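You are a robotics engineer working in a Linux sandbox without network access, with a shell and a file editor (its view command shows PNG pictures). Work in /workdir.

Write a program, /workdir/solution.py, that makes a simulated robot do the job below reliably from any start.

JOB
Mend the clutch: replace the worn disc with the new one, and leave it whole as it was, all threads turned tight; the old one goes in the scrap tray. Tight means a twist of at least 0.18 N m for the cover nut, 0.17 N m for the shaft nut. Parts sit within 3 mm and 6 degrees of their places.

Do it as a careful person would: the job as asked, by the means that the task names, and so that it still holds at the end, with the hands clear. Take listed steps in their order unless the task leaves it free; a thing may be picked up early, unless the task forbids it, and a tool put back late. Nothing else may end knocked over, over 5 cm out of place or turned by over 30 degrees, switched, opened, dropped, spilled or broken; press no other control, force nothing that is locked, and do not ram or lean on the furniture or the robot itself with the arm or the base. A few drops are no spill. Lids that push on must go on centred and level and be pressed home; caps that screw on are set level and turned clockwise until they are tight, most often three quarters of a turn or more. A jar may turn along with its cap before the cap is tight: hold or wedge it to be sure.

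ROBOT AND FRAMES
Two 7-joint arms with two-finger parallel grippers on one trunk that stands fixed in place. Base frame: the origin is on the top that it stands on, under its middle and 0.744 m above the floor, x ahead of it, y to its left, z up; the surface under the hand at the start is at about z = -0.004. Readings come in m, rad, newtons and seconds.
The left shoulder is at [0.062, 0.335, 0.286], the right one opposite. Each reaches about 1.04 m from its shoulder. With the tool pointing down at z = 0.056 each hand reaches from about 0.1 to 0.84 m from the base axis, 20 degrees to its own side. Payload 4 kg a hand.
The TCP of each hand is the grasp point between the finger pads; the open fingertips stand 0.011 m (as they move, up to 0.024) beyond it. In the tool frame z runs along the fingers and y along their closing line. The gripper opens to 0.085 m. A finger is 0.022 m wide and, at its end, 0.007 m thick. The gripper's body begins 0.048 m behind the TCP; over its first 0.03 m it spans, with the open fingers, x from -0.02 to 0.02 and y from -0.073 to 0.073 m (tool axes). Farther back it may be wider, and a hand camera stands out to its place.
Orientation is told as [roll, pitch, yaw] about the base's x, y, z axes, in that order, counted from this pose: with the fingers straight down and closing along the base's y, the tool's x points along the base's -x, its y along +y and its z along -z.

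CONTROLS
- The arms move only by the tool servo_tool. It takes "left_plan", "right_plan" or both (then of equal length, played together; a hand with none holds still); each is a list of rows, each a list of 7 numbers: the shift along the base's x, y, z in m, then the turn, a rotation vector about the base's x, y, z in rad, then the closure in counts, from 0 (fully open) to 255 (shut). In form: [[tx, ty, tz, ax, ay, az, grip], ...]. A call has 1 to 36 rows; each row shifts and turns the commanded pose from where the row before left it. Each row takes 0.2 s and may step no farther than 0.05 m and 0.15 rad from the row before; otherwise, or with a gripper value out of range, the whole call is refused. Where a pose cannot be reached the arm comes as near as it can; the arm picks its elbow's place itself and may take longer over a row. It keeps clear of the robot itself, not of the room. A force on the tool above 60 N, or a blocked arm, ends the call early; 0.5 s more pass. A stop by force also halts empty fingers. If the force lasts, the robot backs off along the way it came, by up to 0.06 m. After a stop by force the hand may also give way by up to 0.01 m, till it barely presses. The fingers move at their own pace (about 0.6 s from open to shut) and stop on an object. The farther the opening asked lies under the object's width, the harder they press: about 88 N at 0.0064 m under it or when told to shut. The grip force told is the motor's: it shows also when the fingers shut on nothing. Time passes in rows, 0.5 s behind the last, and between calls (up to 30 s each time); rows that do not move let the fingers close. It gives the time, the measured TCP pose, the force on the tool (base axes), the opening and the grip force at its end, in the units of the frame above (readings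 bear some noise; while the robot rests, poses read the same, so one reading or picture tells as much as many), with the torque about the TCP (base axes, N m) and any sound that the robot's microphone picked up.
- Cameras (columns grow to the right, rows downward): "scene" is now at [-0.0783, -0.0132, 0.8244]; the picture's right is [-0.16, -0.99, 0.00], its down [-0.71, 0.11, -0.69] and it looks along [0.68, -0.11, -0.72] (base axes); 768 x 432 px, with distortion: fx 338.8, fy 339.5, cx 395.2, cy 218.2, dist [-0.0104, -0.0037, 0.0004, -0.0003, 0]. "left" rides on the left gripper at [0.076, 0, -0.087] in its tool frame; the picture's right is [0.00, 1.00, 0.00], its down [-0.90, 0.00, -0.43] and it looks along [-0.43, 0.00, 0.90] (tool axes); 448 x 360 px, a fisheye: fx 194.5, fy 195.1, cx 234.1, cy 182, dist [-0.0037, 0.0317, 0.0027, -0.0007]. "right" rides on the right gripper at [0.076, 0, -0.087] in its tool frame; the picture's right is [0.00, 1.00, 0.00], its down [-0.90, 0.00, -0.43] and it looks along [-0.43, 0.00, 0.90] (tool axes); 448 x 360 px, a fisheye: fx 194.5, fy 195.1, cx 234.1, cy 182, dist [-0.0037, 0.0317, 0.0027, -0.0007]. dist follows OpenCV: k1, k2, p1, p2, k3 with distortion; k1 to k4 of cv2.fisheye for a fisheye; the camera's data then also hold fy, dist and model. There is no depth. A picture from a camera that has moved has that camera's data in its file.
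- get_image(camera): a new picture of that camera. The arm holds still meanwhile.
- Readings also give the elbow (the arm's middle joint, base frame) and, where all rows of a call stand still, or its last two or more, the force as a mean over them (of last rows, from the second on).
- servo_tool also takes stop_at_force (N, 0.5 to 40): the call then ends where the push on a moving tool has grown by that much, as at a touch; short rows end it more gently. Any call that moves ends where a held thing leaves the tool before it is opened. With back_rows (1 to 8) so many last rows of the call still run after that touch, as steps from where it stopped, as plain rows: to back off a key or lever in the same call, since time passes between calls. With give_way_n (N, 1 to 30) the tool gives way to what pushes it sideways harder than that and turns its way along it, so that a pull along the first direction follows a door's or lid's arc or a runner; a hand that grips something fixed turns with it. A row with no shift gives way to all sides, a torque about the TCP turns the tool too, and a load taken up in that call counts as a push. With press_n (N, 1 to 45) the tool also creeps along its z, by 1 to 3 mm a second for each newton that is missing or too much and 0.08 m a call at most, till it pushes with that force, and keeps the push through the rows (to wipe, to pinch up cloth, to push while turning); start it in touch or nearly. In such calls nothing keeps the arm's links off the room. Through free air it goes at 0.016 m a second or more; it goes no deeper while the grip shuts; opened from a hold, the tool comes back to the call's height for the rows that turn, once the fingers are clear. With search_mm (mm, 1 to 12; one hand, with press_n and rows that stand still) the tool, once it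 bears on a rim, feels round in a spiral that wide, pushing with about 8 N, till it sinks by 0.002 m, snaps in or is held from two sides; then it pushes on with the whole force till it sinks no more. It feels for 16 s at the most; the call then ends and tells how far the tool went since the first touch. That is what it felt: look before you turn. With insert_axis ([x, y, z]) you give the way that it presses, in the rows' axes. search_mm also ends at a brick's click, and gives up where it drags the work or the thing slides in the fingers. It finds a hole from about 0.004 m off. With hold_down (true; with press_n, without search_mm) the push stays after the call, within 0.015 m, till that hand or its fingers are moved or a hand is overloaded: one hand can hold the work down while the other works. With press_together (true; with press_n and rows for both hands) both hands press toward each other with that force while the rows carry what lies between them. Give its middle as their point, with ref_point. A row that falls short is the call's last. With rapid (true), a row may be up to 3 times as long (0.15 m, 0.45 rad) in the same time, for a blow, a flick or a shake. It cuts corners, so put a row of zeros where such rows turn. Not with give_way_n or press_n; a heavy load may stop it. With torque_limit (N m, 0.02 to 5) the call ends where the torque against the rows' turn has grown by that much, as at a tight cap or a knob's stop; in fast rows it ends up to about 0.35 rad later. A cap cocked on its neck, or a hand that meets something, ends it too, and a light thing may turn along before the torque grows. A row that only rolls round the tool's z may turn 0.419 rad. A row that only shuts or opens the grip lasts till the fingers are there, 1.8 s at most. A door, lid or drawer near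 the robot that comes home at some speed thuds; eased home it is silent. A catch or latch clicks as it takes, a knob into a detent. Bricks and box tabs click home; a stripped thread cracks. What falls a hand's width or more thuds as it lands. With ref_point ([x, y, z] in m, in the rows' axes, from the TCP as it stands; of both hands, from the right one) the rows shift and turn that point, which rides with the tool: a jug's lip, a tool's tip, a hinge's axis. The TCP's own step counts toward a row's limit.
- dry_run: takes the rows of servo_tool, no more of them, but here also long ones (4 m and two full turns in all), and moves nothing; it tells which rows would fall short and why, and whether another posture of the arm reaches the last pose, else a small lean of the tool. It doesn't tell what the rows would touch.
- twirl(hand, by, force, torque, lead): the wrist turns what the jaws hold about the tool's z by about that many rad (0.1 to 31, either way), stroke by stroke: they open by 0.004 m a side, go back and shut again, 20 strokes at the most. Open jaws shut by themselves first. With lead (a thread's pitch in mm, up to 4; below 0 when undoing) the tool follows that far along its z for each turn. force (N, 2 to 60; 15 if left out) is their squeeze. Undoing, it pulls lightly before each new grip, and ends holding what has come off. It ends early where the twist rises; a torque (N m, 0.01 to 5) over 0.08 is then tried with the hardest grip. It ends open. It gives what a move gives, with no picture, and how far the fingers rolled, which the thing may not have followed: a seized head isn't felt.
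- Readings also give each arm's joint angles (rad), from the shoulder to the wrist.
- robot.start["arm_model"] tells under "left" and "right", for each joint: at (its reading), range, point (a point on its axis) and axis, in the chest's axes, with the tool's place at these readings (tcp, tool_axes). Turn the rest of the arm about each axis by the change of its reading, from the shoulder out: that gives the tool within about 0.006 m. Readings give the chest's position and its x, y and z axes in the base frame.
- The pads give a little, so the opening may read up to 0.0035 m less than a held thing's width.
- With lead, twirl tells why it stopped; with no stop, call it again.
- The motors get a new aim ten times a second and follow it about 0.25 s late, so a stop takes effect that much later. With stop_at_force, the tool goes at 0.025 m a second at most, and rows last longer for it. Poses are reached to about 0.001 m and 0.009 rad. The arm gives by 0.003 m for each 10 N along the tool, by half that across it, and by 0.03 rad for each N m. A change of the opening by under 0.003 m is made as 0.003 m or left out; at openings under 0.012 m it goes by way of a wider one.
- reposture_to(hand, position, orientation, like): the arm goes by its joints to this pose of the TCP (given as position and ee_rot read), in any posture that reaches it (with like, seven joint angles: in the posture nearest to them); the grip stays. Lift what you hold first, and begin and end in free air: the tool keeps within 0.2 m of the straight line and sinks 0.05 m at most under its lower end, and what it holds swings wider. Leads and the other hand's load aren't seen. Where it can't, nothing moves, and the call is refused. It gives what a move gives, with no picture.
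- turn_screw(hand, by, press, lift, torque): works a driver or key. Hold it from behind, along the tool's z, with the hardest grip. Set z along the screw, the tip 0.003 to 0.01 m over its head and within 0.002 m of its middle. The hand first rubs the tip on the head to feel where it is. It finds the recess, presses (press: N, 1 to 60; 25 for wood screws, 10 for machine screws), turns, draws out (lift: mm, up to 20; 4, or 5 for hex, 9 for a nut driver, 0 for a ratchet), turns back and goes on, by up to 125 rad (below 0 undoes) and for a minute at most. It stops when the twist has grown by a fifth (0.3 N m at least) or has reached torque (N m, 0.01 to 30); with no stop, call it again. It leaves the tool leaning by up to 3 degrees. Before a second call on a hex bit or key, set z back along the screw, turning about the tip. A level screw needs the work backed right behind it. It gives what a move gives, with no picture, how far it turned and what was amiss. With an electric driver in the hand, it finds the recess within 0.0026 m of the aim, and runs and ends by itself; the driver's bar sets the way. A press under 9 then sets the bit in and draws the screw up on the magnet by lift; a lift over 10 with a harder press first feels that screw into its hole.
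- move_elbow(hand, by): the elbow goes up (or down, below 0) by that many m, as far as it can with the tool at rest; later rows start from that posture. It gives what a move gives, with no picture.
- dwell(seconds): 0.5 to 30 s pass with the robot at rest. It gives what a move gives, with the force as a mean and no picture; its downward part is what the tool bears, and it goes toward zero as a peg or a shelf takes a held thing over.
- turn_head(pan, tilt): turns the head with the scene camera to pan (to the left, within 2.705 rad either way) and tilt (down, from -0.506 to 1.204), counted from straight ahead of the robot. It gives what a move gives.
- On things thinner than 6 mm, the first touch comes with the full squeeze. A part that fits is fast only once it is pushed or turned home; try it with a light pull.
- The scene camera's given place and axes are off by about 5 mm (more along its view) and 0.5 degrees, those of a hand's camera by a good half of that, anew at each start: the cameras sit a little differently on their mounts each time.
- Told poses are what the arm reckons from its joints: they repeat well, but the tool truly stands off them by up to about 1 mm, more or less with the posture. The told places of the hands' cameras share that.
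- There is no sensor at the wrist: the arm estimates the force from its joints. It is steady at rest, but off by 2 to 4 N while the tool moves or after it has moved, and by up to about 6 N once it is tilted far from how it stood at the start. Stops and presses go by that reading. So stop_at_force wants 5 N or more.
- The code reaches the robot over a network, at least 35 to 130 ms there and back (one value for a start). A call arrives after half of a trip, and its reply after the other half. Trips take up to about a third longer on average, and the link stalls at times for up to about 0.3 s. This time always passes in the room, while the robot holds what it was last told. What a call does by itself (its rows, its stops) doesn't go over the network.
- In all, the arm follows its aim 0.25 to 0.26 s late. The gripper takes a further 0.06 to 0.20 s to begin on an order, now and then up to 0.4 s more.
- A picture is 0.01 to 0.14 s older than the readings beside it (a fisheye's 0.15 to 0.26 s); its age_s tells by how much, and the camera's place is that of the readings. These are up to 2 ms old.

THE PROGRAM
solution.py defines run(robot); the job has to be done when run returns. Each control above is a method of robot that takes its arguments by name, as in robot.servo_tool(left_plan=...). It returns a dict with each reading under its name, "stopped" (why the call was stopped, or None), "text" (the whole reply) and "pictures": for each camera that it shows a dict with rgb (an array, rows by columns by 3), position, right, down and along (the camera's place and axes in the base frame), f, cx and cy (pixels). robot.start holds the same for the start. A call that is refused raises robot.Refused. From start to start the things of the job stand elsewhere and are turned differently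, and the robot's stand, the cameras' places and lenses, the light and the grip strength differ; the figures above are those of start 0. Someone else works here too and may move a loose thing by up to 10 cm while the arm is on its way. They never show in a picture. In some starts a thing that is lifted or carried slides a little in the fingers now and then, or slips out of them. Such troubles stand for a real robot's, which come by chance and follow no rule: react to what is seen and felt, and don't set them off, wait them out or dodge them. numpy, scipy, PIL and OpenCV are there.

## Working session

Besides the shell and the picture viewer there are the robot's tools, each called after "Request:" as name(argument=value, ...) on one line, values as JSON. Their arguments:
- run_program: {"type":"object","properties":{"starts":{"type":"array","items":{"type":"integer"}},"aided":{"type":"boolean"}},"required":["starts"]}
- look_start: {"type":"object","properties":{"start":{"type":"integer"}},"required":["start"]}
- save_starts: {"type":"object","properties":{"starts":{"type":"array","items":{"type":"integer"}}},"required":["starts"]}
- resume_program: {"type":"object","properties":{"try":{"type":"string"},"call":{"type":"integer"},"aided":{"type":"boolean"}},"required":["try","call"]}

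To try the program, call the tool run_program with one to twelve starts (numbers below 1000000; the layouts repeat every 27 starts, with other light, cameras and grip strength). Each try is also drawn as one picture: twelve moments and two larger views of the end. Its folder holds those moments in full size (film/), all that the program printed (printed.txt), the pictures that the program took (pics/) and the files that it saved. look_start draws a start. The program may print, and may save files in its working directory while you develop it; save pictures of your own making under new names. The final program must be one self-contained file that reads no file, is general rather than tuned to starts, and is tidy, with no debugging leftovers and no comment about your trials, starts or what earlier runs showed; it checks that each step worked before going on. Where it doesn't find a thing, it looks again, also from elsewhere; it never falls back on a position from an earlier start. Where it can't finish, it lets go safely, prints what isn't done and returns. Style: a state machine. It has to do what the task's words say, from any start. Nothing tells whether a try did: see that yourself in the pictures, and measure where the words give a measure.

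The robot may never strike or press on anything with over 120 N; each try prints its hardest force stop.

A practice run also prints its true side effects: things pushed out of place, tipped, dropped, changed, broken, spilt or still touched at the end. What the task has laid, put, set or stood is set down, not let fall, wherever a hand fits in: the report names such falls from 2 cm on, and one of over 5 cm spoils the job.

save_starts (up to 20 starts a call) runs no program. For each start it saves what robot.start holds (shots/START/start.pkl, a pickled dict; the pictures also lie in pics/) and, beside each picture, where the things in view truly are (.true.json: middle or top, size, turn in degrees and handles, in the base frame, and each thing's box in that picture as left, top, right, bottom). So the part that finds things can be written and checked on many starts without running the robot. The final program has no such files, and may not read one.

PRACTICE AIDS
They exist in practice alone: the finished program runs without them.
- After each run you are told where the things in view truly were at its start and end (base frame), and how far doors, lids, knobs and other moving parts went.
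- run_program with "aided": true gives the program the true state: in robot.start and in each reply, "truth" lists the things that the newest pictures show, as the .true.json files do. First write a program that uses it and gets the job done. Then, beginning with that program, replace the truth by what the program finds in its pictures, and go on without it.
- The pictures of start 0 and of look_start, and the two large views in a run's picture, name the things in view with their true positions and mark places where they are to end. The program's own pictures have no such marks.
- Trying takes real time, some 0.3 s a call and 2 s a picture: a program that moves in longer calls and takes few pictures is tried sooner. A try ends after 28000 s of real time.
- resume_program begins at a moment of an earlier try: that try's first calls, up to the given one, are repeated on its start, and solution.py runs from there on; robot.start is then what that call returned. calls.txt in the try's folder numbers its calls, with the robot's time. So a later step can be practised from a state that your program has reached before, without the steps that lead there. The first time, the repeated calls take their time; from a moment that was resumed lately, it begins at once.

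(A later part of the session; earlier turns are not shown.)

Request:
run_program(starts=[331,358,385,318,345,372,322,349,376,326,353,312])

```text
start 331: the program ran to its end; ended at 1421 s after 834 calls; force stops 0; side effects: none; picture: runs/054_start331/film.png
truly, at the start (base frame, m): new disc middle [0.059, -0.202, 0.009], turned 127.0 degrees; clutch cover middle [0.303, 0.179, 0.071], turned -96.0 degrees; belt pulley middle [0.303, 0.179, 0.117], turned -96.0 degrees; cover nut middle [0.311, 0.259, 0.065], turned -84.0 degrees; cover nut middle [0.295, 0.1, 0.064], turned -96.0 degrees; shaft nut middle [0.303, 0.179, 0.135], turned -96.0 degrees; scrap tray top [0.201, -0.021, 0.002], turned -80.0 degrees; leaflet middle [0.406, -0.203, 0.137], turned 84.0 degrees; square mast middle [0.351, 0.657, 0.114], turned -96.0 degrees; leaflet middle [0.614, 0.66, 0.137], turned 84.0 degrees; leaflet middle [0.522, 0.227, 0.137], turned -96.0 degrees; scrap tray middle [0.201, -0.021, 0.009], turned -80.0 degrees; mast block middle [0.351, 0.657, 0.013], turned -96.0 degrees; waistband patch middle [0.766, 0.507, 0.019], turned 84.0 degrees; overlock cone middle [0.237, 0.618, 0.049], turned -96.0 degrees; eyelet bar middle [0.637, -0.096, 0.008], turned 84.0 degrees
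truly, at the end (base frame, m): new disc middle [0.303, 0.179, 0.045], turned -50.0 degrees; clutch spring middle [0.303, 0.178, 0.065], turned -96.0 degrees; clutch cover middle [0.282, -0.7, 0.023], turned -149.0 degrees; spacer collar middle [0.162, 0.159, 0.004], turned -49.0 degrees; belt pulley middle [0.401, 0.541, 0.007], turned -52.0 degrees; cover nut middle [0.181, -0.139, 0.009], turned -128.0 degrees; cover nut middle [0.181, -0.201, 0.009], turned 38.0 degrees; shaft nut middle [0.16, 0.099, 0.006], turned 51.0 degrees; worn disc middle [0.203, -0.02, 0.013], turned 124.0 degrees; scrap tray top [0.201, -0.021, 0.002], turned -80.0 degrees; square mast middle [0.351, 0.657, 0.114], turned -96.0 degrees; overlock cone middle [0.246, 0.708, 0.049], turned -96.0 degrees; overlock cone middle [0.156, 0.717, 0.049], turned -96.0 degrees; leaflet middle [0.484, -0.694, 0.137], turned -96.0 degrees; cone adapter middle [0.168, 0.836, 0.02], turned -96.0 degrees; overlock cone middle [0.237, 0.618, 0.049], turned -96.0 degrees
pick_up cover: the fingers did not find it
park cover: it touches down too early
park cover: it touches down too early
park cover: it touches down too early
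pick_up cover: the fingers did not find it
park cover: there is no way for the arm
park cover: there is no way for the arm
park cover: there is no way for the arm
park cover: there is no way for the arm
park cover: there is no way for the arm
park cover: there is no way for the arm
park cover: there is no way for the arm
park cover: there is no way for the arm
Not done: the cover is not fitted; the cover nut is not fitted; the cover nut is not fitted; the spacer is not fitted; the pulley is not fitted; the shaft nut is not fitted

start 358: the program ran to its end; ended at 1746 s after 1038 calls; force stops 0; side effects: none; picture: runs/054_start358/film.png
truly, at the start (base frame, m): new disc middle [0.059, -0.202, 0.009], turned 127.0 degrees; clutch cover middle [0.303, 0.179, 0.071], turned -96.0 degrees; belt pulley middle [0.303, 0.179, 0.117], turned -96.0 degrees; cover nut middle [0.311, 0.259, 0.065], turned -84.0 degrees; cover nut middle [0.295, 0.1, 0.064], turned -96.0 degrees; shaft nut middle [0.303, 0.179, 0.135], turned -96.0 degrees; scrap tray top [0.201, -0.021, 0.002], turned -80.0 degrees; leaflet middle [0.406, -0.203, 0.137], turned 84.0 degrees; leaflet middle [0.522, 0.227, 0.137], turned -96.0 degrees; scrap tray middle [0.201, -0.021, 0.009], turned -80.0 degrees; eyelet bar middle [0.637, -0.096, 0.008], turned 84.0 degrees; square mast middle [0.351, 0.657, 0.114], turned -96.0 degrees
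truly, at the end (base frame, m): clutch cover middle [0.303, 0.179, 0.071], turned -96.0 degrees; belt pulley middle [0.303, 0.179, 0.117], turned -96.0 degrees; cover nut middle [0.311, 0.259, 0.064], turned -126.0 degrees; cover nut middle [0.295, 0.1, 0.064], turned -111.0 degrees; shaft nut middle [0.303, 0.179, 0.135], turned -141.0 degrees; worn disc middle [0.2, -0.022, 0.013], turned 123.0 degrees; scrap tray top [0.201, -0.021, 0.002], turned -80.0 degrees; square mast middle [0.351, 0.657, 0.114], turned -96.0 degrees; overlock cone middle [0.246, 0.708, 0.049], turned -96.0 degrees; overlock cone middle [0.156, 0.717, 0.049], turned -96.0 degrees; leaflet middle [0.484, -0.694, 0.137], turned -96.0 degrees; cone adapter middle [0.168, 0.836, 0.02], turned -96.0 degrees; overlock cone middle [0.237, 0.618, 0.049], turned -96.0 degrees; thread guide arm middle [0.245, 0.919, 0.009], turned -96.0 degrees; thread stand base middle [0.377, 0.905, 0.042], turned -96.0 degrees; overlock cone middle [0.147, 0.627, 0.049], turned -96.0 degrees
The new disc is in, the nuts are tight and the worn disc lies in the scrap tray.

start 385: the program ran to its end; ended at 2254 s after 1474 calls; force stops 0; side effects: none; picture: runs/054_start385/film.png
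truly, at the start (base frame, m): new disc middle [0.059, -0.202, 0.009], turned 127.0 degrees; clutch cover middle [0.303, 0.179, 0.071], turned -96.0 degrees; belt pulley middle [0.303, 0.179, 0.117], turned -96.0 degrees; cover nut middle [0.311, 0.259, 0.065], turned -84.0 degrees; cover nut middle [0.295, 0.1, 0.064], turned -96.0 degrees; shaft nut middle [0.303, 0.179, 0.135], turned -96.0 degrees; scrap tray top [0.201, -0.021, 0.002], turned -80.0 degrees; leaflet middle [0.406, -0.203, 0.137], turned 84.0 degrees; scrap tray middle [0.201, -0.021, 0.009], turned -80.0 degrees; leaflet middle [0.522, 0.227, 0.137], turned -96.0 degrees; eyelet bar middle [0.637, -0.096, 0.008], turned 84.0 degrees
truly, at the end (base frame, m): clutch cover middle [0.303, 0.179, 0.071], turned -96.0 degrees; belt pulley middle [0.303, 0.179, 0.117], turned -96.0 degrees; cover nut middle [0.311, 0.259, 0.064], turned -154.0 degrees; cover nut middle [0.295, 0.1, 0.064], turned 169.0 degrees; shaft nut middle [0.303, 0.179, 0.135], turned -20.0 degrees; worn disc middle [0.203, -0.02, 0.013], turned 124.0 degrees; scrap tray top [0.201, -0.021, 0.002], turned -80.0 degrees; square mast middle [0.351, 0.657, 0.114], turned -96.0 degrees; overlock cone middle [0.246, 0.708, 0.049], turned -96.0 degrees; overlock cone middle [0.156, 0.717, 0.049], turned -96.0 degrees; leaflet middle [0.484, -0.694, 0.137], turned -96.0 degrees; cone adapter middle [0.168, 0.836, 0.02], turned -96.0 degrees; overlock cone middle [0.237, 0.618, 0.049], turned -96.0 degrees; thread guide arm middle [0.245, 0.919, 0.009], turned -96.0 degrees; thread stand base middle [0.377, 0.905, 0.042], turned -96.0 degrees; mast block middle [0.351, 0.657, 0.013], turned -96.0 degrees
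unwinding the left arm: it found no way there; nothing moved
unwinding the left arm: it found no way there; nothing moved
unwinding the left arm: it found no way there; nothing moved
unwinding the left arm: it found no way there; nothing moved
The new disc is in, the nuts are tight and the worn disc lies in the scrap tray.

start 318: the program ran to its end; ended at 1887 s after 1144 calls; force stops 0; side effects: none; picture: runs/054_start318/film.png
truly, at the start (base frame, m): new disc middle [0.194, 0.151, 0.009], turned 49.0 degrees; clutch cover middle [0.313, 0.399, 0.067], turned -94.0 degrees; belt pulley middle [0.313, 0.399, 0.11], turned -94.0 degrees; cover nut middle [0.318, 0.473, 0.06], turned -94.0 degrees; cover nut middle [0.308, 0.324, 0.06], turned -94.0 degrees; shaft nut middle [0.313, 0.399, 0.126], turned -94.0 degrees; scrap tray top [0.161, -0.076, 0.003], turned -31.0 degrees; leaflet middle [0.428, 0.02, 0.135], turned 86.0 degrees; scrap tray middle [0.161, -0.076, 0.01], turned -31.0 degrees; leaflet middle [0.531, 0.454, 0.135], turned -94.0 degrees; felt washer middle [0.665, -0.066, 0.017], turned 86.0 degrees; eyelet bar middle [0.655, 0.134, 0.008], turned 86.0 degrees; felt washer middle [0.662, -0.122, 0.017], turned 86.0 degrees
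truly, at the end (base frame, m): clutch cover middle [0.313, 0.399, 0.067], turned -94.0 degrees; belt pulley middle [0.313, 0.399, 0.11], turned -94.0 degrees; cover nut middle [0.318, 0.473, 0.06], turned 10.0 degrees; cover nut middle [0.308, 0.324, 0.06], turned -4.0 degrees; shaft nut middle [0.313, 0.399, 0.126], turned 175.0 degrees; worn disc middle [0.16, -0.078, 0.013], turned -160.0 degrees; scrap tray top [0.161, -0.076, 0.003], turned -31.0 degrees; overlock cone middle [0.239, 0.925, 0.046], turned -94.0 degrees; overlock cone middle [0.143, 0.841, 0.046], turned -94.0 degrees; leaflet middle [0.524, -0.909, 0.135], turned 86.0 degrees
The new disc is in, the nuts are tight and the worn disc lies in the scrap tray.

start 345: the program ran to its end; ended at 1591 s after 935 calls; force stops 0; side effects: none; picture: runs/054_start345/film.png
truly, at the start (base frame, m): new disc middle [0.194, 0.151, 0.009], turned 49.0 degrees; clutch cover middle [0.313, 0.399, 0.067], turned -94.0 degrees; belt pulley middle [0.313, 0.399, 0.11], turned -94.0 degrees; cover nut middle [0.318, 0.473, 0.06], turned -94.0 degrees; cover nut middle [0.308, 0.324, 0.06], turned -94.0 degrees; shaft nut middle [0.313, 0.399, 0.126], turned -94.0 degrees; scrap tray top [0.161, -0.076, 0.003], turned -31.0 degrees; leaflet middle [0.427, 0.025, 0.135], turned 86.0 degrees; leaflet middle [0.532, 0.456, 0.135], turned -94.0 degrees; scrap tray middle [0.161, -0.076, 0.01], turned -31.0 degrees; eyelet bar middle [0.655, 0.134, 0.008], turned 86.0 degrees; felt washer middle [0.665, -0.066, 0.017], turned 86.0 degrees; felt washer middle [0.662, -0.122, 0.017], turned 86.0 degrees
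truly, at the end (base frame, m): clutch cover middle [0.313, 0.399, 0.067], turned -94.0 degrees; belt pulley middle [0.313, 0.398, 0.11], turned -94.0 degrees; cover nut middle [0.318, 0.473, 0.06], turned -123.0 degrees; cover nut middle [0.308, 0.324, 0.06], turned -159.0 degrees; shaft nut middle [0.313, 0.399, 0.126], turned 67.0 degrees; worn disc middle [0.163, -0.076, 0.013], turned -139.0 degrees; scrap tray top [0.161, -0.076, 0.003], turned -31.0 degrees; overlock cone middle [0.233, 0.835, 0.046], turned -94.0 degrees; overlock cone middle [0.239, 0.925, 0.046], turned -94.0 degrees; overlock cone middle [0.143, 0.841, 0.046], turned -94.0 degrees; overlock cone middle [0.15, 0.931, 0.046], turned -94.0 degrees; leaflet middle [0.524, -0.909, 0.135], turned 86.0 degrees
pick_up spring: it is not where it was
The new disc is in, the nuts are tight and the worn disc lies in the scrap tray.

start 372: the program ran to its end; ended at 2118 s after 1274 calls; force stops 0; side effects: none; picture: runs/054_start372/film.png
truly, at the start (base frame, m): new disc middle [0.194, 0.151, 0.009], turned 49.0 degrees; clutch cover middle [0.313, 0.399, 0.067], turned -94.0 degrees; belt pulley middle [0.313, 0.399, 0.11], turned -94.0 degrees; cover nut middle [0.318, 0.473, 0.06], turned -94.0 degrees; cover nut middle [0.308, 0.324, 0.06], turned -94.0 degrees; shaft nut middle [0.313, 0.399, 0.126], turned -94.0 degrees; scrap tray top [0.161, -0.076, 0.003], turned -31.0 degrees; leaflet middle [0.428, 0.02, 0.135], turned 86.0 degrees; leaflet middle [0.531, 0.454, 0.135], turned -94.0 degrees; scrap tray middle [0.161, -0.076, 0.01], turned -31.0 degrees; eyelet bar middle [0.655, 0.134, 0.008], turned 86.0 degrees; felt washer middle [0.665, -0.066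, 0.017], turned 86.0 degrees
truly, at the end (base frame, m): clutch cover middle [0.313, 0.399, 0.067], turned -94.0 degrees; belt pulley middle [0.313, 0.399, 0.11], turned -94.0 degrees; cover nut middle [0.318, 0.473, 0.06], turned -143.0 degrees; cover nut middle [0.308, 0.324, 0.06], turned 146.0 degrees; shaft nut middle [0.313, 0.399, 0.126], turned 84.0 degrees; worn disc middle [0.162, -0.076, 0.013], turned -159.0 degrees; scrap tray top [0.161, -0.076, 0.003], turned -31.0 degrees; overlock cone middle [0.233, 0.835, 0.046], turned -94.0 degrees; overlock cone middle [0.239, 0.925, 0.046], turned -94.0 degrees; overlock cone middle [0.143, 0.841, 0.046], turned -94.0 degrees; overlock cone middle [0.15, 0.931, 0.046], turned -94.0 degrees; leaflet middle [0.524, -0.909, 0.135], turned 86.0 degrees
fit cover nut: it slipped out of the fingers
The new disc is in, the nuts are tight and the worn disc lies in the scrap tray.

start 322: the program ran to its end; ended at 1748 s after 989 calls; force stops 0; side effects: none; picture: runs/054_start322/film.png
truly, at the start (base frame, m): new disc middle [0.197, -0.173, 0.011], turned -34.0 degrees; clutch cover middle [0.262, 0.259, 0.072], turned -84.0 degrees; belt pulley middle [0.262, 0.259, 0.117], turned -84.0 degrees; cover nut middle [0.255, 0.338, 0.065], turned -84.0 degrees; cover nut middle [0.27, 0.181, 0.065], turned -84.0 degrees; shaft nut middle [0.262, 0.259, 0.137], turned 83.0 degrees; scrap tray top [0.175, 0.076, 0.004], turned -161.0 degrees; leaflet middle [0.468, 0.35, 0.136], turned -84.0 degrees; leaflet middle [0.44, -0.095, 0.136], turned 96.0 degrees; scrap tray middle [0.175, 0.076, 0.011], turned -161.0 degrees; square mast middle [0.215, 0.737, 0.115], turned -84.0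 degrees
truly, at the end (base frame, m): new disc middle [0.262, 0.26, 0.046], turned 111.0 degrees; clutch cover middle [0.263, 0.259, 0.072], turned -84.0 degrees; belt pulley middle [0.263, 0.26, 0.117], turned -84.0 degrees; cover nut middle [0.255, 0.338, 0.065], turned 73.0 degrees; cover nut middle [0.27, 0.181, 0.065], turned 154.0 degrees; shaft nut middle [0.262, 0.259, 0.135], turned -72.0 degrees; worn disc middle [0.175, 0.075, 0.015], turned -51.0 degrees; scrap tray top [0.175, 0.076, 0.004], turned -161.0 degrees; square mast middle [0.215, 0.737, 0.115], turned -84.0 degrees; leaflet middle [0.472, 0.793, 0.136], turned 96.0 degrees; overlock cone middle [0.101, 0.766, 0.046], turned -84.0 degrees; mast block middle [0.215, 0.737, 0.014], turned -84.0 degrees; overlock cone middle [0.11, 0.676, 0.046], turned -84.0 degrees
The new disc is in, the nuts are tight and the worn disc lies in the scrap tray.

start 349: the program ran to its end; ended at 1804 s after 1022 calls; force stops 0; side effects: none; picture: runs/054_start349/film.png
truly, at the start (base frame, m): new disc middle [0.197, -0.173, 0.011], turned -34.0 degrees; clutch cover middle [0.262, 0.259, 0.072], turned -84.0 degrees; belt pulley middle [0.262, 0.259, 0.117], turned -84.0 degrees; cover nut middle [0.255, 0.338, 0.065], turned -84.0 degrees; cover nut middle [0.27, 0.181, 0.065], turned -84.0 degrees; shaft nut middle [0.262, 0.259, 0.137], turned 83.0 degrees; scrap tray top [0.175, 0.076, 0.004], turned -161.0 degrees; leaflet middle [0.44, -0.095, 0.136], turned 96.0 degrees; leaflet middle [0.468, 0.35, 0.136], turned -84.0 degrees; square mast middle [0.215, 0.737, 0.115], turned -84.0 degrees; scrap tray middle [0.175, 0.076, 0.011], turned -161.0 degrees; leaflet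 middle [0.472, 0.793, 0.136], turned 96.0 degrees; eyelet bar middle [0.645, 0.056, 0.01], turned 96.0 degrees; mast block middle [0.215, 0.737, 0.014], turned -84.0 degrees; overlock cone middle [0.11, 0.676, 0.046], turned -84.0 degrees; felt washer middle [0.682, -0.134, 0.019], turned 96.0 degrees
truly, at the end (base frame, m): new disc middle [0.263, 0.26, 0.046], turned 112.0 degrees; clutch cover middle [0.263, 0.259, 0.072], turned -84.0 degrees; belt pulley middle [0.263, 0.26, 0.117], turned -84.0 degrees; cover nut middle [0.255, 0.338, 0.065], turned 102.0 degrees; cover nut middle [0.27, 0.181, 0.065], turned 150.0 degrees; shaft nut middle [0.262, 0.259, 0.135], turned -60.0 degrees; worn disc middle [0.176, 0.077, 0.015], turned -81.0 degrees; scrap tray top [0.176, 0.076, 0.004], turned -161.0 degrees; square mast middle [0.215, 0.737, 0.115], turned -84.0 degrees; leaflet middle [0.472, 0.793, 0.136], turned 96.0 degrees; overlock cone middle [0.101, 0.766, 0.046], turned -84.0 degrees; mast block middle [0.215, 0.737, 0.014], turned -84.0 degrees; overlock cone middle [0.11, 0.676, 0.046], turned -84.0 degrees
the spring has slid in the fingers: taking it anew
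The new disc is in, the nuts are tight and the worn disc lies in the scrap tray.

start 376: the program ran to its end; ended at 2012 s after 1194 calls; force stops 0; side effects: none; picture: runs/054_start376/film.png
truly, at the start (base frame, m): new disc middle [0.197, -0.173, 0.011], turned -34.0 degrees; clutch cover middle [0.262, 0.259, 0.072], turned -84.0 degrees; belt pulley middle [0.262, 0.259, 0.117], turned -84.0 degrees; cover nut middle [0.255, 0.338, 0.065], turned -84.0 degrees; cover nut middle [0.27, 0.181, 0.065], turned -84.0 degrees; shaft nut middle [0.262, 0.259, 0.137], turned 83.0 degrees; scrap tray top [0.175, 0.076, 0.004], turned -161.0 degrees; leaflet middle [0.44, -0.095, 0.136], turned 96.0 degrees; leaflet middle [0.468, 0.35, 0.136], turned -84.0 degrees; leaflet middle [0.472, 0.793, 0.136], turned 96.0 degrees; square mast middle [0.215, 0.737, 0.115], turned -84.0 degrees; scrap tray middle [0.175, 0.076, 0.011], turned -161.0 degrees; waistband patch middle [0.652, 0.666, 0.019], turned 96.0 degrees
truly, at the end (base frame, m): new disc middle [0.262, 0.26, 0.046], turned 112.0 degrees; clutch cover middle [0.262, 0.26, 0.072], turned -84.0 degrees; belt pulley middle [0.263, 0.26, 0.117], turned -84.0 degrees; cover nut middle [0.255, 0.338, 0.065], turned -45.0 degrees; cover nut middle [0.27, 0.181, 0.065], turned -166.0 degrees; shaft nut middle [0.262, 0.259, 0.135], turned -47.0 degrees; worn disc middle [0.177, 0.075, 0.015], turned -51.0 degrees; scrap tray top [0.175, 0.076, 0.004], turned -161.0 degrees; square mast middle [0.215, 0.737, 0.115], turned -84.0 degrees; leaflet middle [0.472, 0.793, 0.136], turned 96.0 degrees; overlock cone middle [0.101, 0.766, 0.046], turned -84.0 degrees; mast block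 middle [0.215, 0.737, 0.014], turned -84.0 degrees; overlock cone middle [0.11, 0.676, 0.046], turned -84.0 degrees
the spring has slid in the fingers: taking it anew
The new disc is in, the nuts are tight and the worn disc lies in the scrap tray.

start 326: the program ran to its end; ended at 1658 s after 927 calls; force stops 0; side effects: none; picture: runs/054_start326/film.png
truly, at the start (base frame, m): new disc middle [0.969, 0.155, 0.004], turned -82.0 degrees; clutch cover middle [0.658, -0.284, 0.062], turned 85.0 degrees; belt pulley middle [0.658, -0.284, 0.105], turned 85.0 degrees; cover nut middle [0.651, -0.359, 0.056], turned 143.0 degrees; cover nut middle [0.664, -0.209, 0.056], turned -32.0 degrees; shaft nut middle [0.658, -0.284, 0.122], turned -128.0 degrees; scrap tray top [0.781, 0.068, -0.003], turned 36.0 degrees; leaflet middle [0.547, 0.096, 0.123], turned -95.0 degrees; leaflet middle [0.355, -0.771, 0.123], turned -95.0 degrees; waistband patch middle [0.2, -0.613, 0.012], turned -95.0 degrees; felt washer middle [0.318, 0.177, 0.013], turned -95.0 degrees; zip sample middle [0.156, -0.53, 0.014], turned -95.0 degrees; tension disc middle [0.255, 0.182, 0.013], turned -95.0 degrees; felt washer middle [0.323, 0.24, 0.013], turned -95.0 degrees; eyelet bar middle [0.319, -0.015, 0.003], turned -95.0 degrees; pocket sample middle [0.107, -0.605, 0.012], turned -95.0 degrees
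truly, at the end (base frame, m): new disc middle [0.658, -0.284, 0.038], turned 177.0 degrees; clutch cover middle [0.658, -0.284, 0.062], turned 85.0 degrees; belt pulley middle [0.658, -0.284, 0.105], turned 85.0 degrees; cover nut middle [0.651, -0.359, 0.055], turned -99.0 degrees; cover nut middle [0.664, -0.209, 0.055], turned 179.0 degrees; shaft nut middle [0.658, -0.284, 0.122], turned 14.0 degrees; worn disc middle [0.782, 0.069, 0.008], turned 110.0 degrees; scrap tray top [0.781, 0.068, -0.003], turned 36.0 degrees; leaflet middle [0.355, -0.771, 0.123], turned -95.0 degrees; leaflet middle [0.464, 1.026, 0.123], turned -95.0 degrees; trims board middle [0.129, -0.822, 0.013], turned -95.0 degrees
The new disc is in, the nuts are tight and the worn disc lies in the scrap tray.

start 353: the program ran to its end; ended at 1588 s after 885 calls; force stops 0; side effects: none; picture: runs/054_start353/film.png
truly, at the start (base frame, m): new disc middle [0.969, 0.155, 0.004], turned -82.0 degrees; clutch cover middle [0.658, -0.284, 0.062], turned 85.0 degrees; belt pulley middle [0.658, -0.284, 0.105], turned 85.0 degrees; cover nut middle [0.651, -0.359, 0.056], turned 143.0 degrees; cover nut middle [0.664, -0.209, 0.056], turned -32.0 degrees; shaft nut middle [0.658, -0.284, 0.122], turned -128.0 degrees; scrap tray top [0.781, 0.068, -0.003], turned 36.0 degrees; leaflet middle [0.547, 0.096, 0.123], turned -95.0 degrees; leaflet middle [0.355, -0.771, 0.123], turned -95.0 degrees; felt washer middle [0.318, 0.177, 0.013], turned -95.0 degrees; waistband patch middle [0.2, -0.613, 0.012], turned -95.0 degrees; eyelet bar middle [0.319, -0.015, 0.003], turned -95.0 degrees; scrap tray middle [0.781, 0.068, 0.004], turned 36.0 degrees;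 felt washer middle [0.323, 0.24, 0.013], turned -95.0 degrees; zip sample middle [0.156, -0.53, 0.014], turned -95.0 degrees; pocket sample middle [0.107, -0.605, 0.012], turned -95.0 degrees
truly, at the end (base frame, m): new disc middle [0.658, -0.284, 0.038], turned 125.0 degrees; clutch cover middle [0.657, -0.284, 0.062], turned 86.0 degrees; belt pulley middle [0.658, -0.284, 0.105], turned 85.0 degrees; cover nut middle [0.651, -0.359, 0.055], turned -102.0 degrees; cover nut middle [0.664, -0.209, 0.055], turned -51.0 degrees; shaft nut middle [0.658, -0.284, 0.122], turned 15.0 degrees; worn disc middle [0.782, 0.069, 0.008], turned 109.0 degrees; scrap tray top [0.781, 0.068, -0.003], turned 36.0 degrees; leaflet middle [0.355, -0.771, 0.123], turned -95.0 degrees; leaflet middle [0.464, 1.026, 0.123], turned -95.0 degrees; trims board middle [0.129, -0.822, 0.013], turned -95.0 degrees
pick_up new disc: it is not where it was
The new disc is in, the nuts are tight and the worn disc lies in the scrap tray.

start 312: the program ran to its end; ended at 1478 s after 804 calls; force stops 0; side effects: none; picture: runs/054_start312/film.png
truly, at the start (base frame, m): new disc middle [0.947, 0.156, 0.009], turned -50.0 degrees; clutch cover middle [0.666, -0.281, 0.071], turned 84.0 degrees; belt pulley middle [0.666, -0.281, 0.117], turned 84.0 degrees; cover nut middle [0.658, -0.361, 0.064], turned 84.0 degrees; cover nut middle [0.673, -0.202, 0.064], turned -45.0 degrees; shaft nut middle [0.666, -0.281, 0.136], turned 156.0 degrees; scrap tray top [0.879, -0.062, 0.003], turned 20.0 degrees; leaflet middle [0.561, 0.101, 0.133], turned -96.0 degrees; leaflet middle [0.446, -0.33, 0.133], turned 84.0 degrees; tension nut middle [0.282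, -0.258, 0.014], turned -96.0 degrees; tension nut middle [0.276, -0.314, 0.014], turned -96.0 degrees; tension nut middle [0.287, -0.203, 0.014], turned -96.0 degrees; beehive spring middle [0.226, -0.253, 0.015], turned -96.0 degrees; beehive spring middle [0.221, -0.309, 0.015], turned -96.0 degrees; beehive spring middle [0.232, -0.197, 0.015], turned -96.0 degrees; spring board middle [0.226, -0.253, 0.003], turned -96.0 degrees
truly, at the end (base frame, m): new disc middle [0.666, -0.281, 0.045], turned -163.0 degrees; clutch cover middle [0.666, -0.281, 0.071], turned 84.0 degrees; belt pulley middle [0.666, -0.282, 0.117], turned 84.0 degrees; cover nut middle [0.658, -0.361, 0.064], turned 146.0 degrees; cover nut middle [0.673, -0.202, 0.064], turned 79.0 degrees; shaft nut middle [0.666, -0.281, 0.135], turned -78.0 degrees; worn disc middle [0.883, -0.063, 0.014], turned 98.0 degrees; scrap tray top [0.879, -0.062, 0.003], turned 20.0 degrees; leaflet middle [0.355, -0.763, 0.133], turned -96.0 degrees; trims board middle [0.129, -0.811, 0.017], turned -96.0 degrees; leaflet middle [0.493, 1.032, 0.133], turned -96.0 degrees
The new disc is in, the nuts are tight and the worn disc lies in the scrap tray.
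```

```bash
cd /workdir && ls && wc -l src/*.py && grep -n -E "^== |!!" runs/054_start331/log.txt | cut -c1-200 | head -120
```

```text
__pycache__
all.sh
br.sh
build.sh
clr.py
cmpm.py
core.py
dev
disc.py
drops.py
ds.py
ed.py
elb.py
elb2.py
ev.py
ev.sh
ev1.py
fitpics.py
jq.py
lg.sh
lst.py
mock.py
mont.py
moved.py
off.py
ov.py
pics
pv.py
rmap.py
rs.sh
runs
shots
slide.py
solution.py
solution_041.py
solution_045.py
src
src_017
src_023
src_031
src_034
src_041
src_044
src_054
start0
surv.py
t1.py
t2.py
t20.py
t21.py
t3.py
t30.py
t4.py
t40.py
t41.py
t42.py
t43.py
t44.py
t45.py
t46.py
t5.py
t6.py
t7.py
t8.py
truth.pkl
tw.py
tw2.py
twist.py
tx.py
v
why.py
   85 src/a_head.py
  256 src/b_vision.py
   72 src/c_room.py
  300 src/d_arm.py
  108 src/e_parts.py
  880 src/f_job.py
 1701 total
1:== survey  t=0 call 0
64:== measure  t=92 call 60
115:== take_off shaft nut t=148 call 96
184:== deliver shaft nut t=301 call 161
185:== park shaft nut t=301 call 161
193:== take_off pulley t=310 call 168
206:== deliver pulley t=326 call 179
207:== park pulley t=326 call 179
215:== take_off spacer t=337 call 186
228:== deliver spacer t=354 call 197
229:== park spacer t=354 call 197
237:== take_off cover nut t=364 call 204
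332:== deliver cover nut t=520 call 295
333:== park cover nut t=520 call 295
342:== take_off cover nut t=532 call 303
464:== deliver cover nut t=732 call 421
465:== park cover nut t=732 call 421
473:== take_off cover t=742 call 428
485:== deliver cover t=761 call 438
486:== park cover t=761 call 438
497:== take_off spring t=775 call 448
511:== deliver spring t=796 call 460
512:== park spring t=796 call 460
523:== take_off worn disc t=813 call 470
536:== deliver worn disc t=836 call 481
538:== scrap worn disc t=836 call 481
557:== pick_up new disc t=855 call 497
576:== deliver new disc t=874 call 511
578:== fit new disc t=874 call 511
596:== pick_up spring t=902 call 527
616:== deliver spring t=924 call 542
618:== fit spring t=924 call 542
636:== pick_up cover t=963 call 558
657:!! pick_up cover: the fingers did not find it
658:== recover cover t=988 call 575
662:== search cover t=992 call 578
676:== pick_up cover t=1009 call 591
696:== deliver cover t=1042 call 606
698:== park cover t=1042 call 606
703:!! park cover: it touches down too early
704:== recover cover t=1051 call 610
707:== retake cover t=1053 call 612
709:== park cover t=1053 call 612
717:!! park cover: it touches down too early
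718:== recover cover t=1071 call 619
721:== retake cover t=1073 call 621
723:== park cover t=1073 call 621
732:== pick_up cover t=1089 call 629
750:== deliver cover t=1106 call 642
752:== park cover t=1106 call 642
759:!! park cover: it touches down too early
760:== recover cover t=1127 call 649
763:== retake cover t=1129 call 651
765:== park cover t=1129 call 651
774:== pick_up cover t=1148 call 659
790:!! pick_up cover: the fingers did not find it
791:== recover cover t=1180 call 671
795:== search cover t=1183 call 674
805:== pick_up cover t=1194 call 683
824:== deliver cover t=1225 call 697
826:== park cover t=1225 call 697
827:!! park cover: there is no way for the arm
828:== recover cover t=1225 call 697
831:== retake cover t=1230 call 699
833:== park cover t=1230 call 699
842:== pick_up cover t=1242 call 707
859:== deliver cover t=1255 call 719
861:== park cover t=1255 call 719
862:!! park cover: there is no way for the arm
863:== recover cover t=1255 call 719
866:== retake cover t=1259 call 721
868:== park cover t=1259 call 721
877:== pick_up cover t=1273 call 729
894:== deliver cover t=1287 call 741
896:== park cover t=1287 call 741
897:!! park cover: there is no way for the arm
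898:== recover cover t=1287 call 741
901:== retake cover t=1291 call 743
903:== park cover t=1291 call 743
911:== pick_up cover t=1301 call 750
928:== deliver cover t=1315 call 762
930:== park cover t=1315 call 762
931:!! park cover: there is no way for the arm
932:== recover cover t=1315 call 762
935:== retake cover t=1319 call 764
937:== park cover t=1319 call 764
945:== pick_up cover t=1329 call 771
962:== deliver cover t=1342 call 783
964:== park cover t=1342 call 783
965:!! park cover: there is no way for the arm
966:== recover cover t=1342 call 783
969:== retake cover t=1346 call 785
971:== park cover t=1346 call 785
979:== pick_up cover t=1357 call 792
996:== deliver cover t=1371 call 804
998:== park cover t=1371 call 804
999:!! park cover: there is no way for the arm
1000:== recover cover t=1371 call 804
1003:== retake cover t=1376 call 806
1005:== park cover t=1376 call 806
1014:== pick_up cover t=1391 call 814
1031:== deliver cover t=1404 call 826
1033:== park cover t=1404 call 826
1034:!! park cover: there is no way for the arm
1035:== recover cover t=1404 call 826
1038:== retake cover t=1408 call 828
1040:== park cover t=1408 call 828
1041:!! park cover: there is no way for the arm
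1042:== give_up cover t=1408 call 828
1043:!! Not done: the cover is not fitted; the cover nut is not fitted; the cover nut is not fitted; the spacer is not fitted; the pulley is not fitted; the shaft nut is not fitted
```

```bash
cd /workdir; cat rs.sh; cat build.sh; cat all.sh
```

```text
#!/bin/bash
# rs.sh RUN_start PATTERN [extra file] [python lines]: build a resuming solution; prints the call
cd /workdir; ./build.sh >/dev/null; n=$(grep -m1 -E "^== $2" runs/$1/log.txt | sed 's/.*call //')
echo "_RESUME = ('/workdir/runs/$1/states.pkl', $n)" >> solution.py; [ -n "$3" ] && cat $3 >> solution.py; echo -e "$4" >> solution.py; python3 -m py_compile solution.py; echo "resume $1 at $n"
#!/bin/bash
cd /workdir; cat src/[a-f]_*.py > core.py
if [ "$1" = final ]; then cp core.py solution.py; else cat core.py dev/hook.py > solution.py; fi
python3 -m py_compile solution.py && wc -l solution.py
./build.sh >/dev/null; (python3 mock.py $(seq 0 13) > /tmp/a.txt 2>&1 & python3 mock.py $(seq 14 26) > /tmp/b.txt 2>&1; wait) ; cat /tmp/a.txt /tmp/b.txt | uniq -c | cut -c6-260
```

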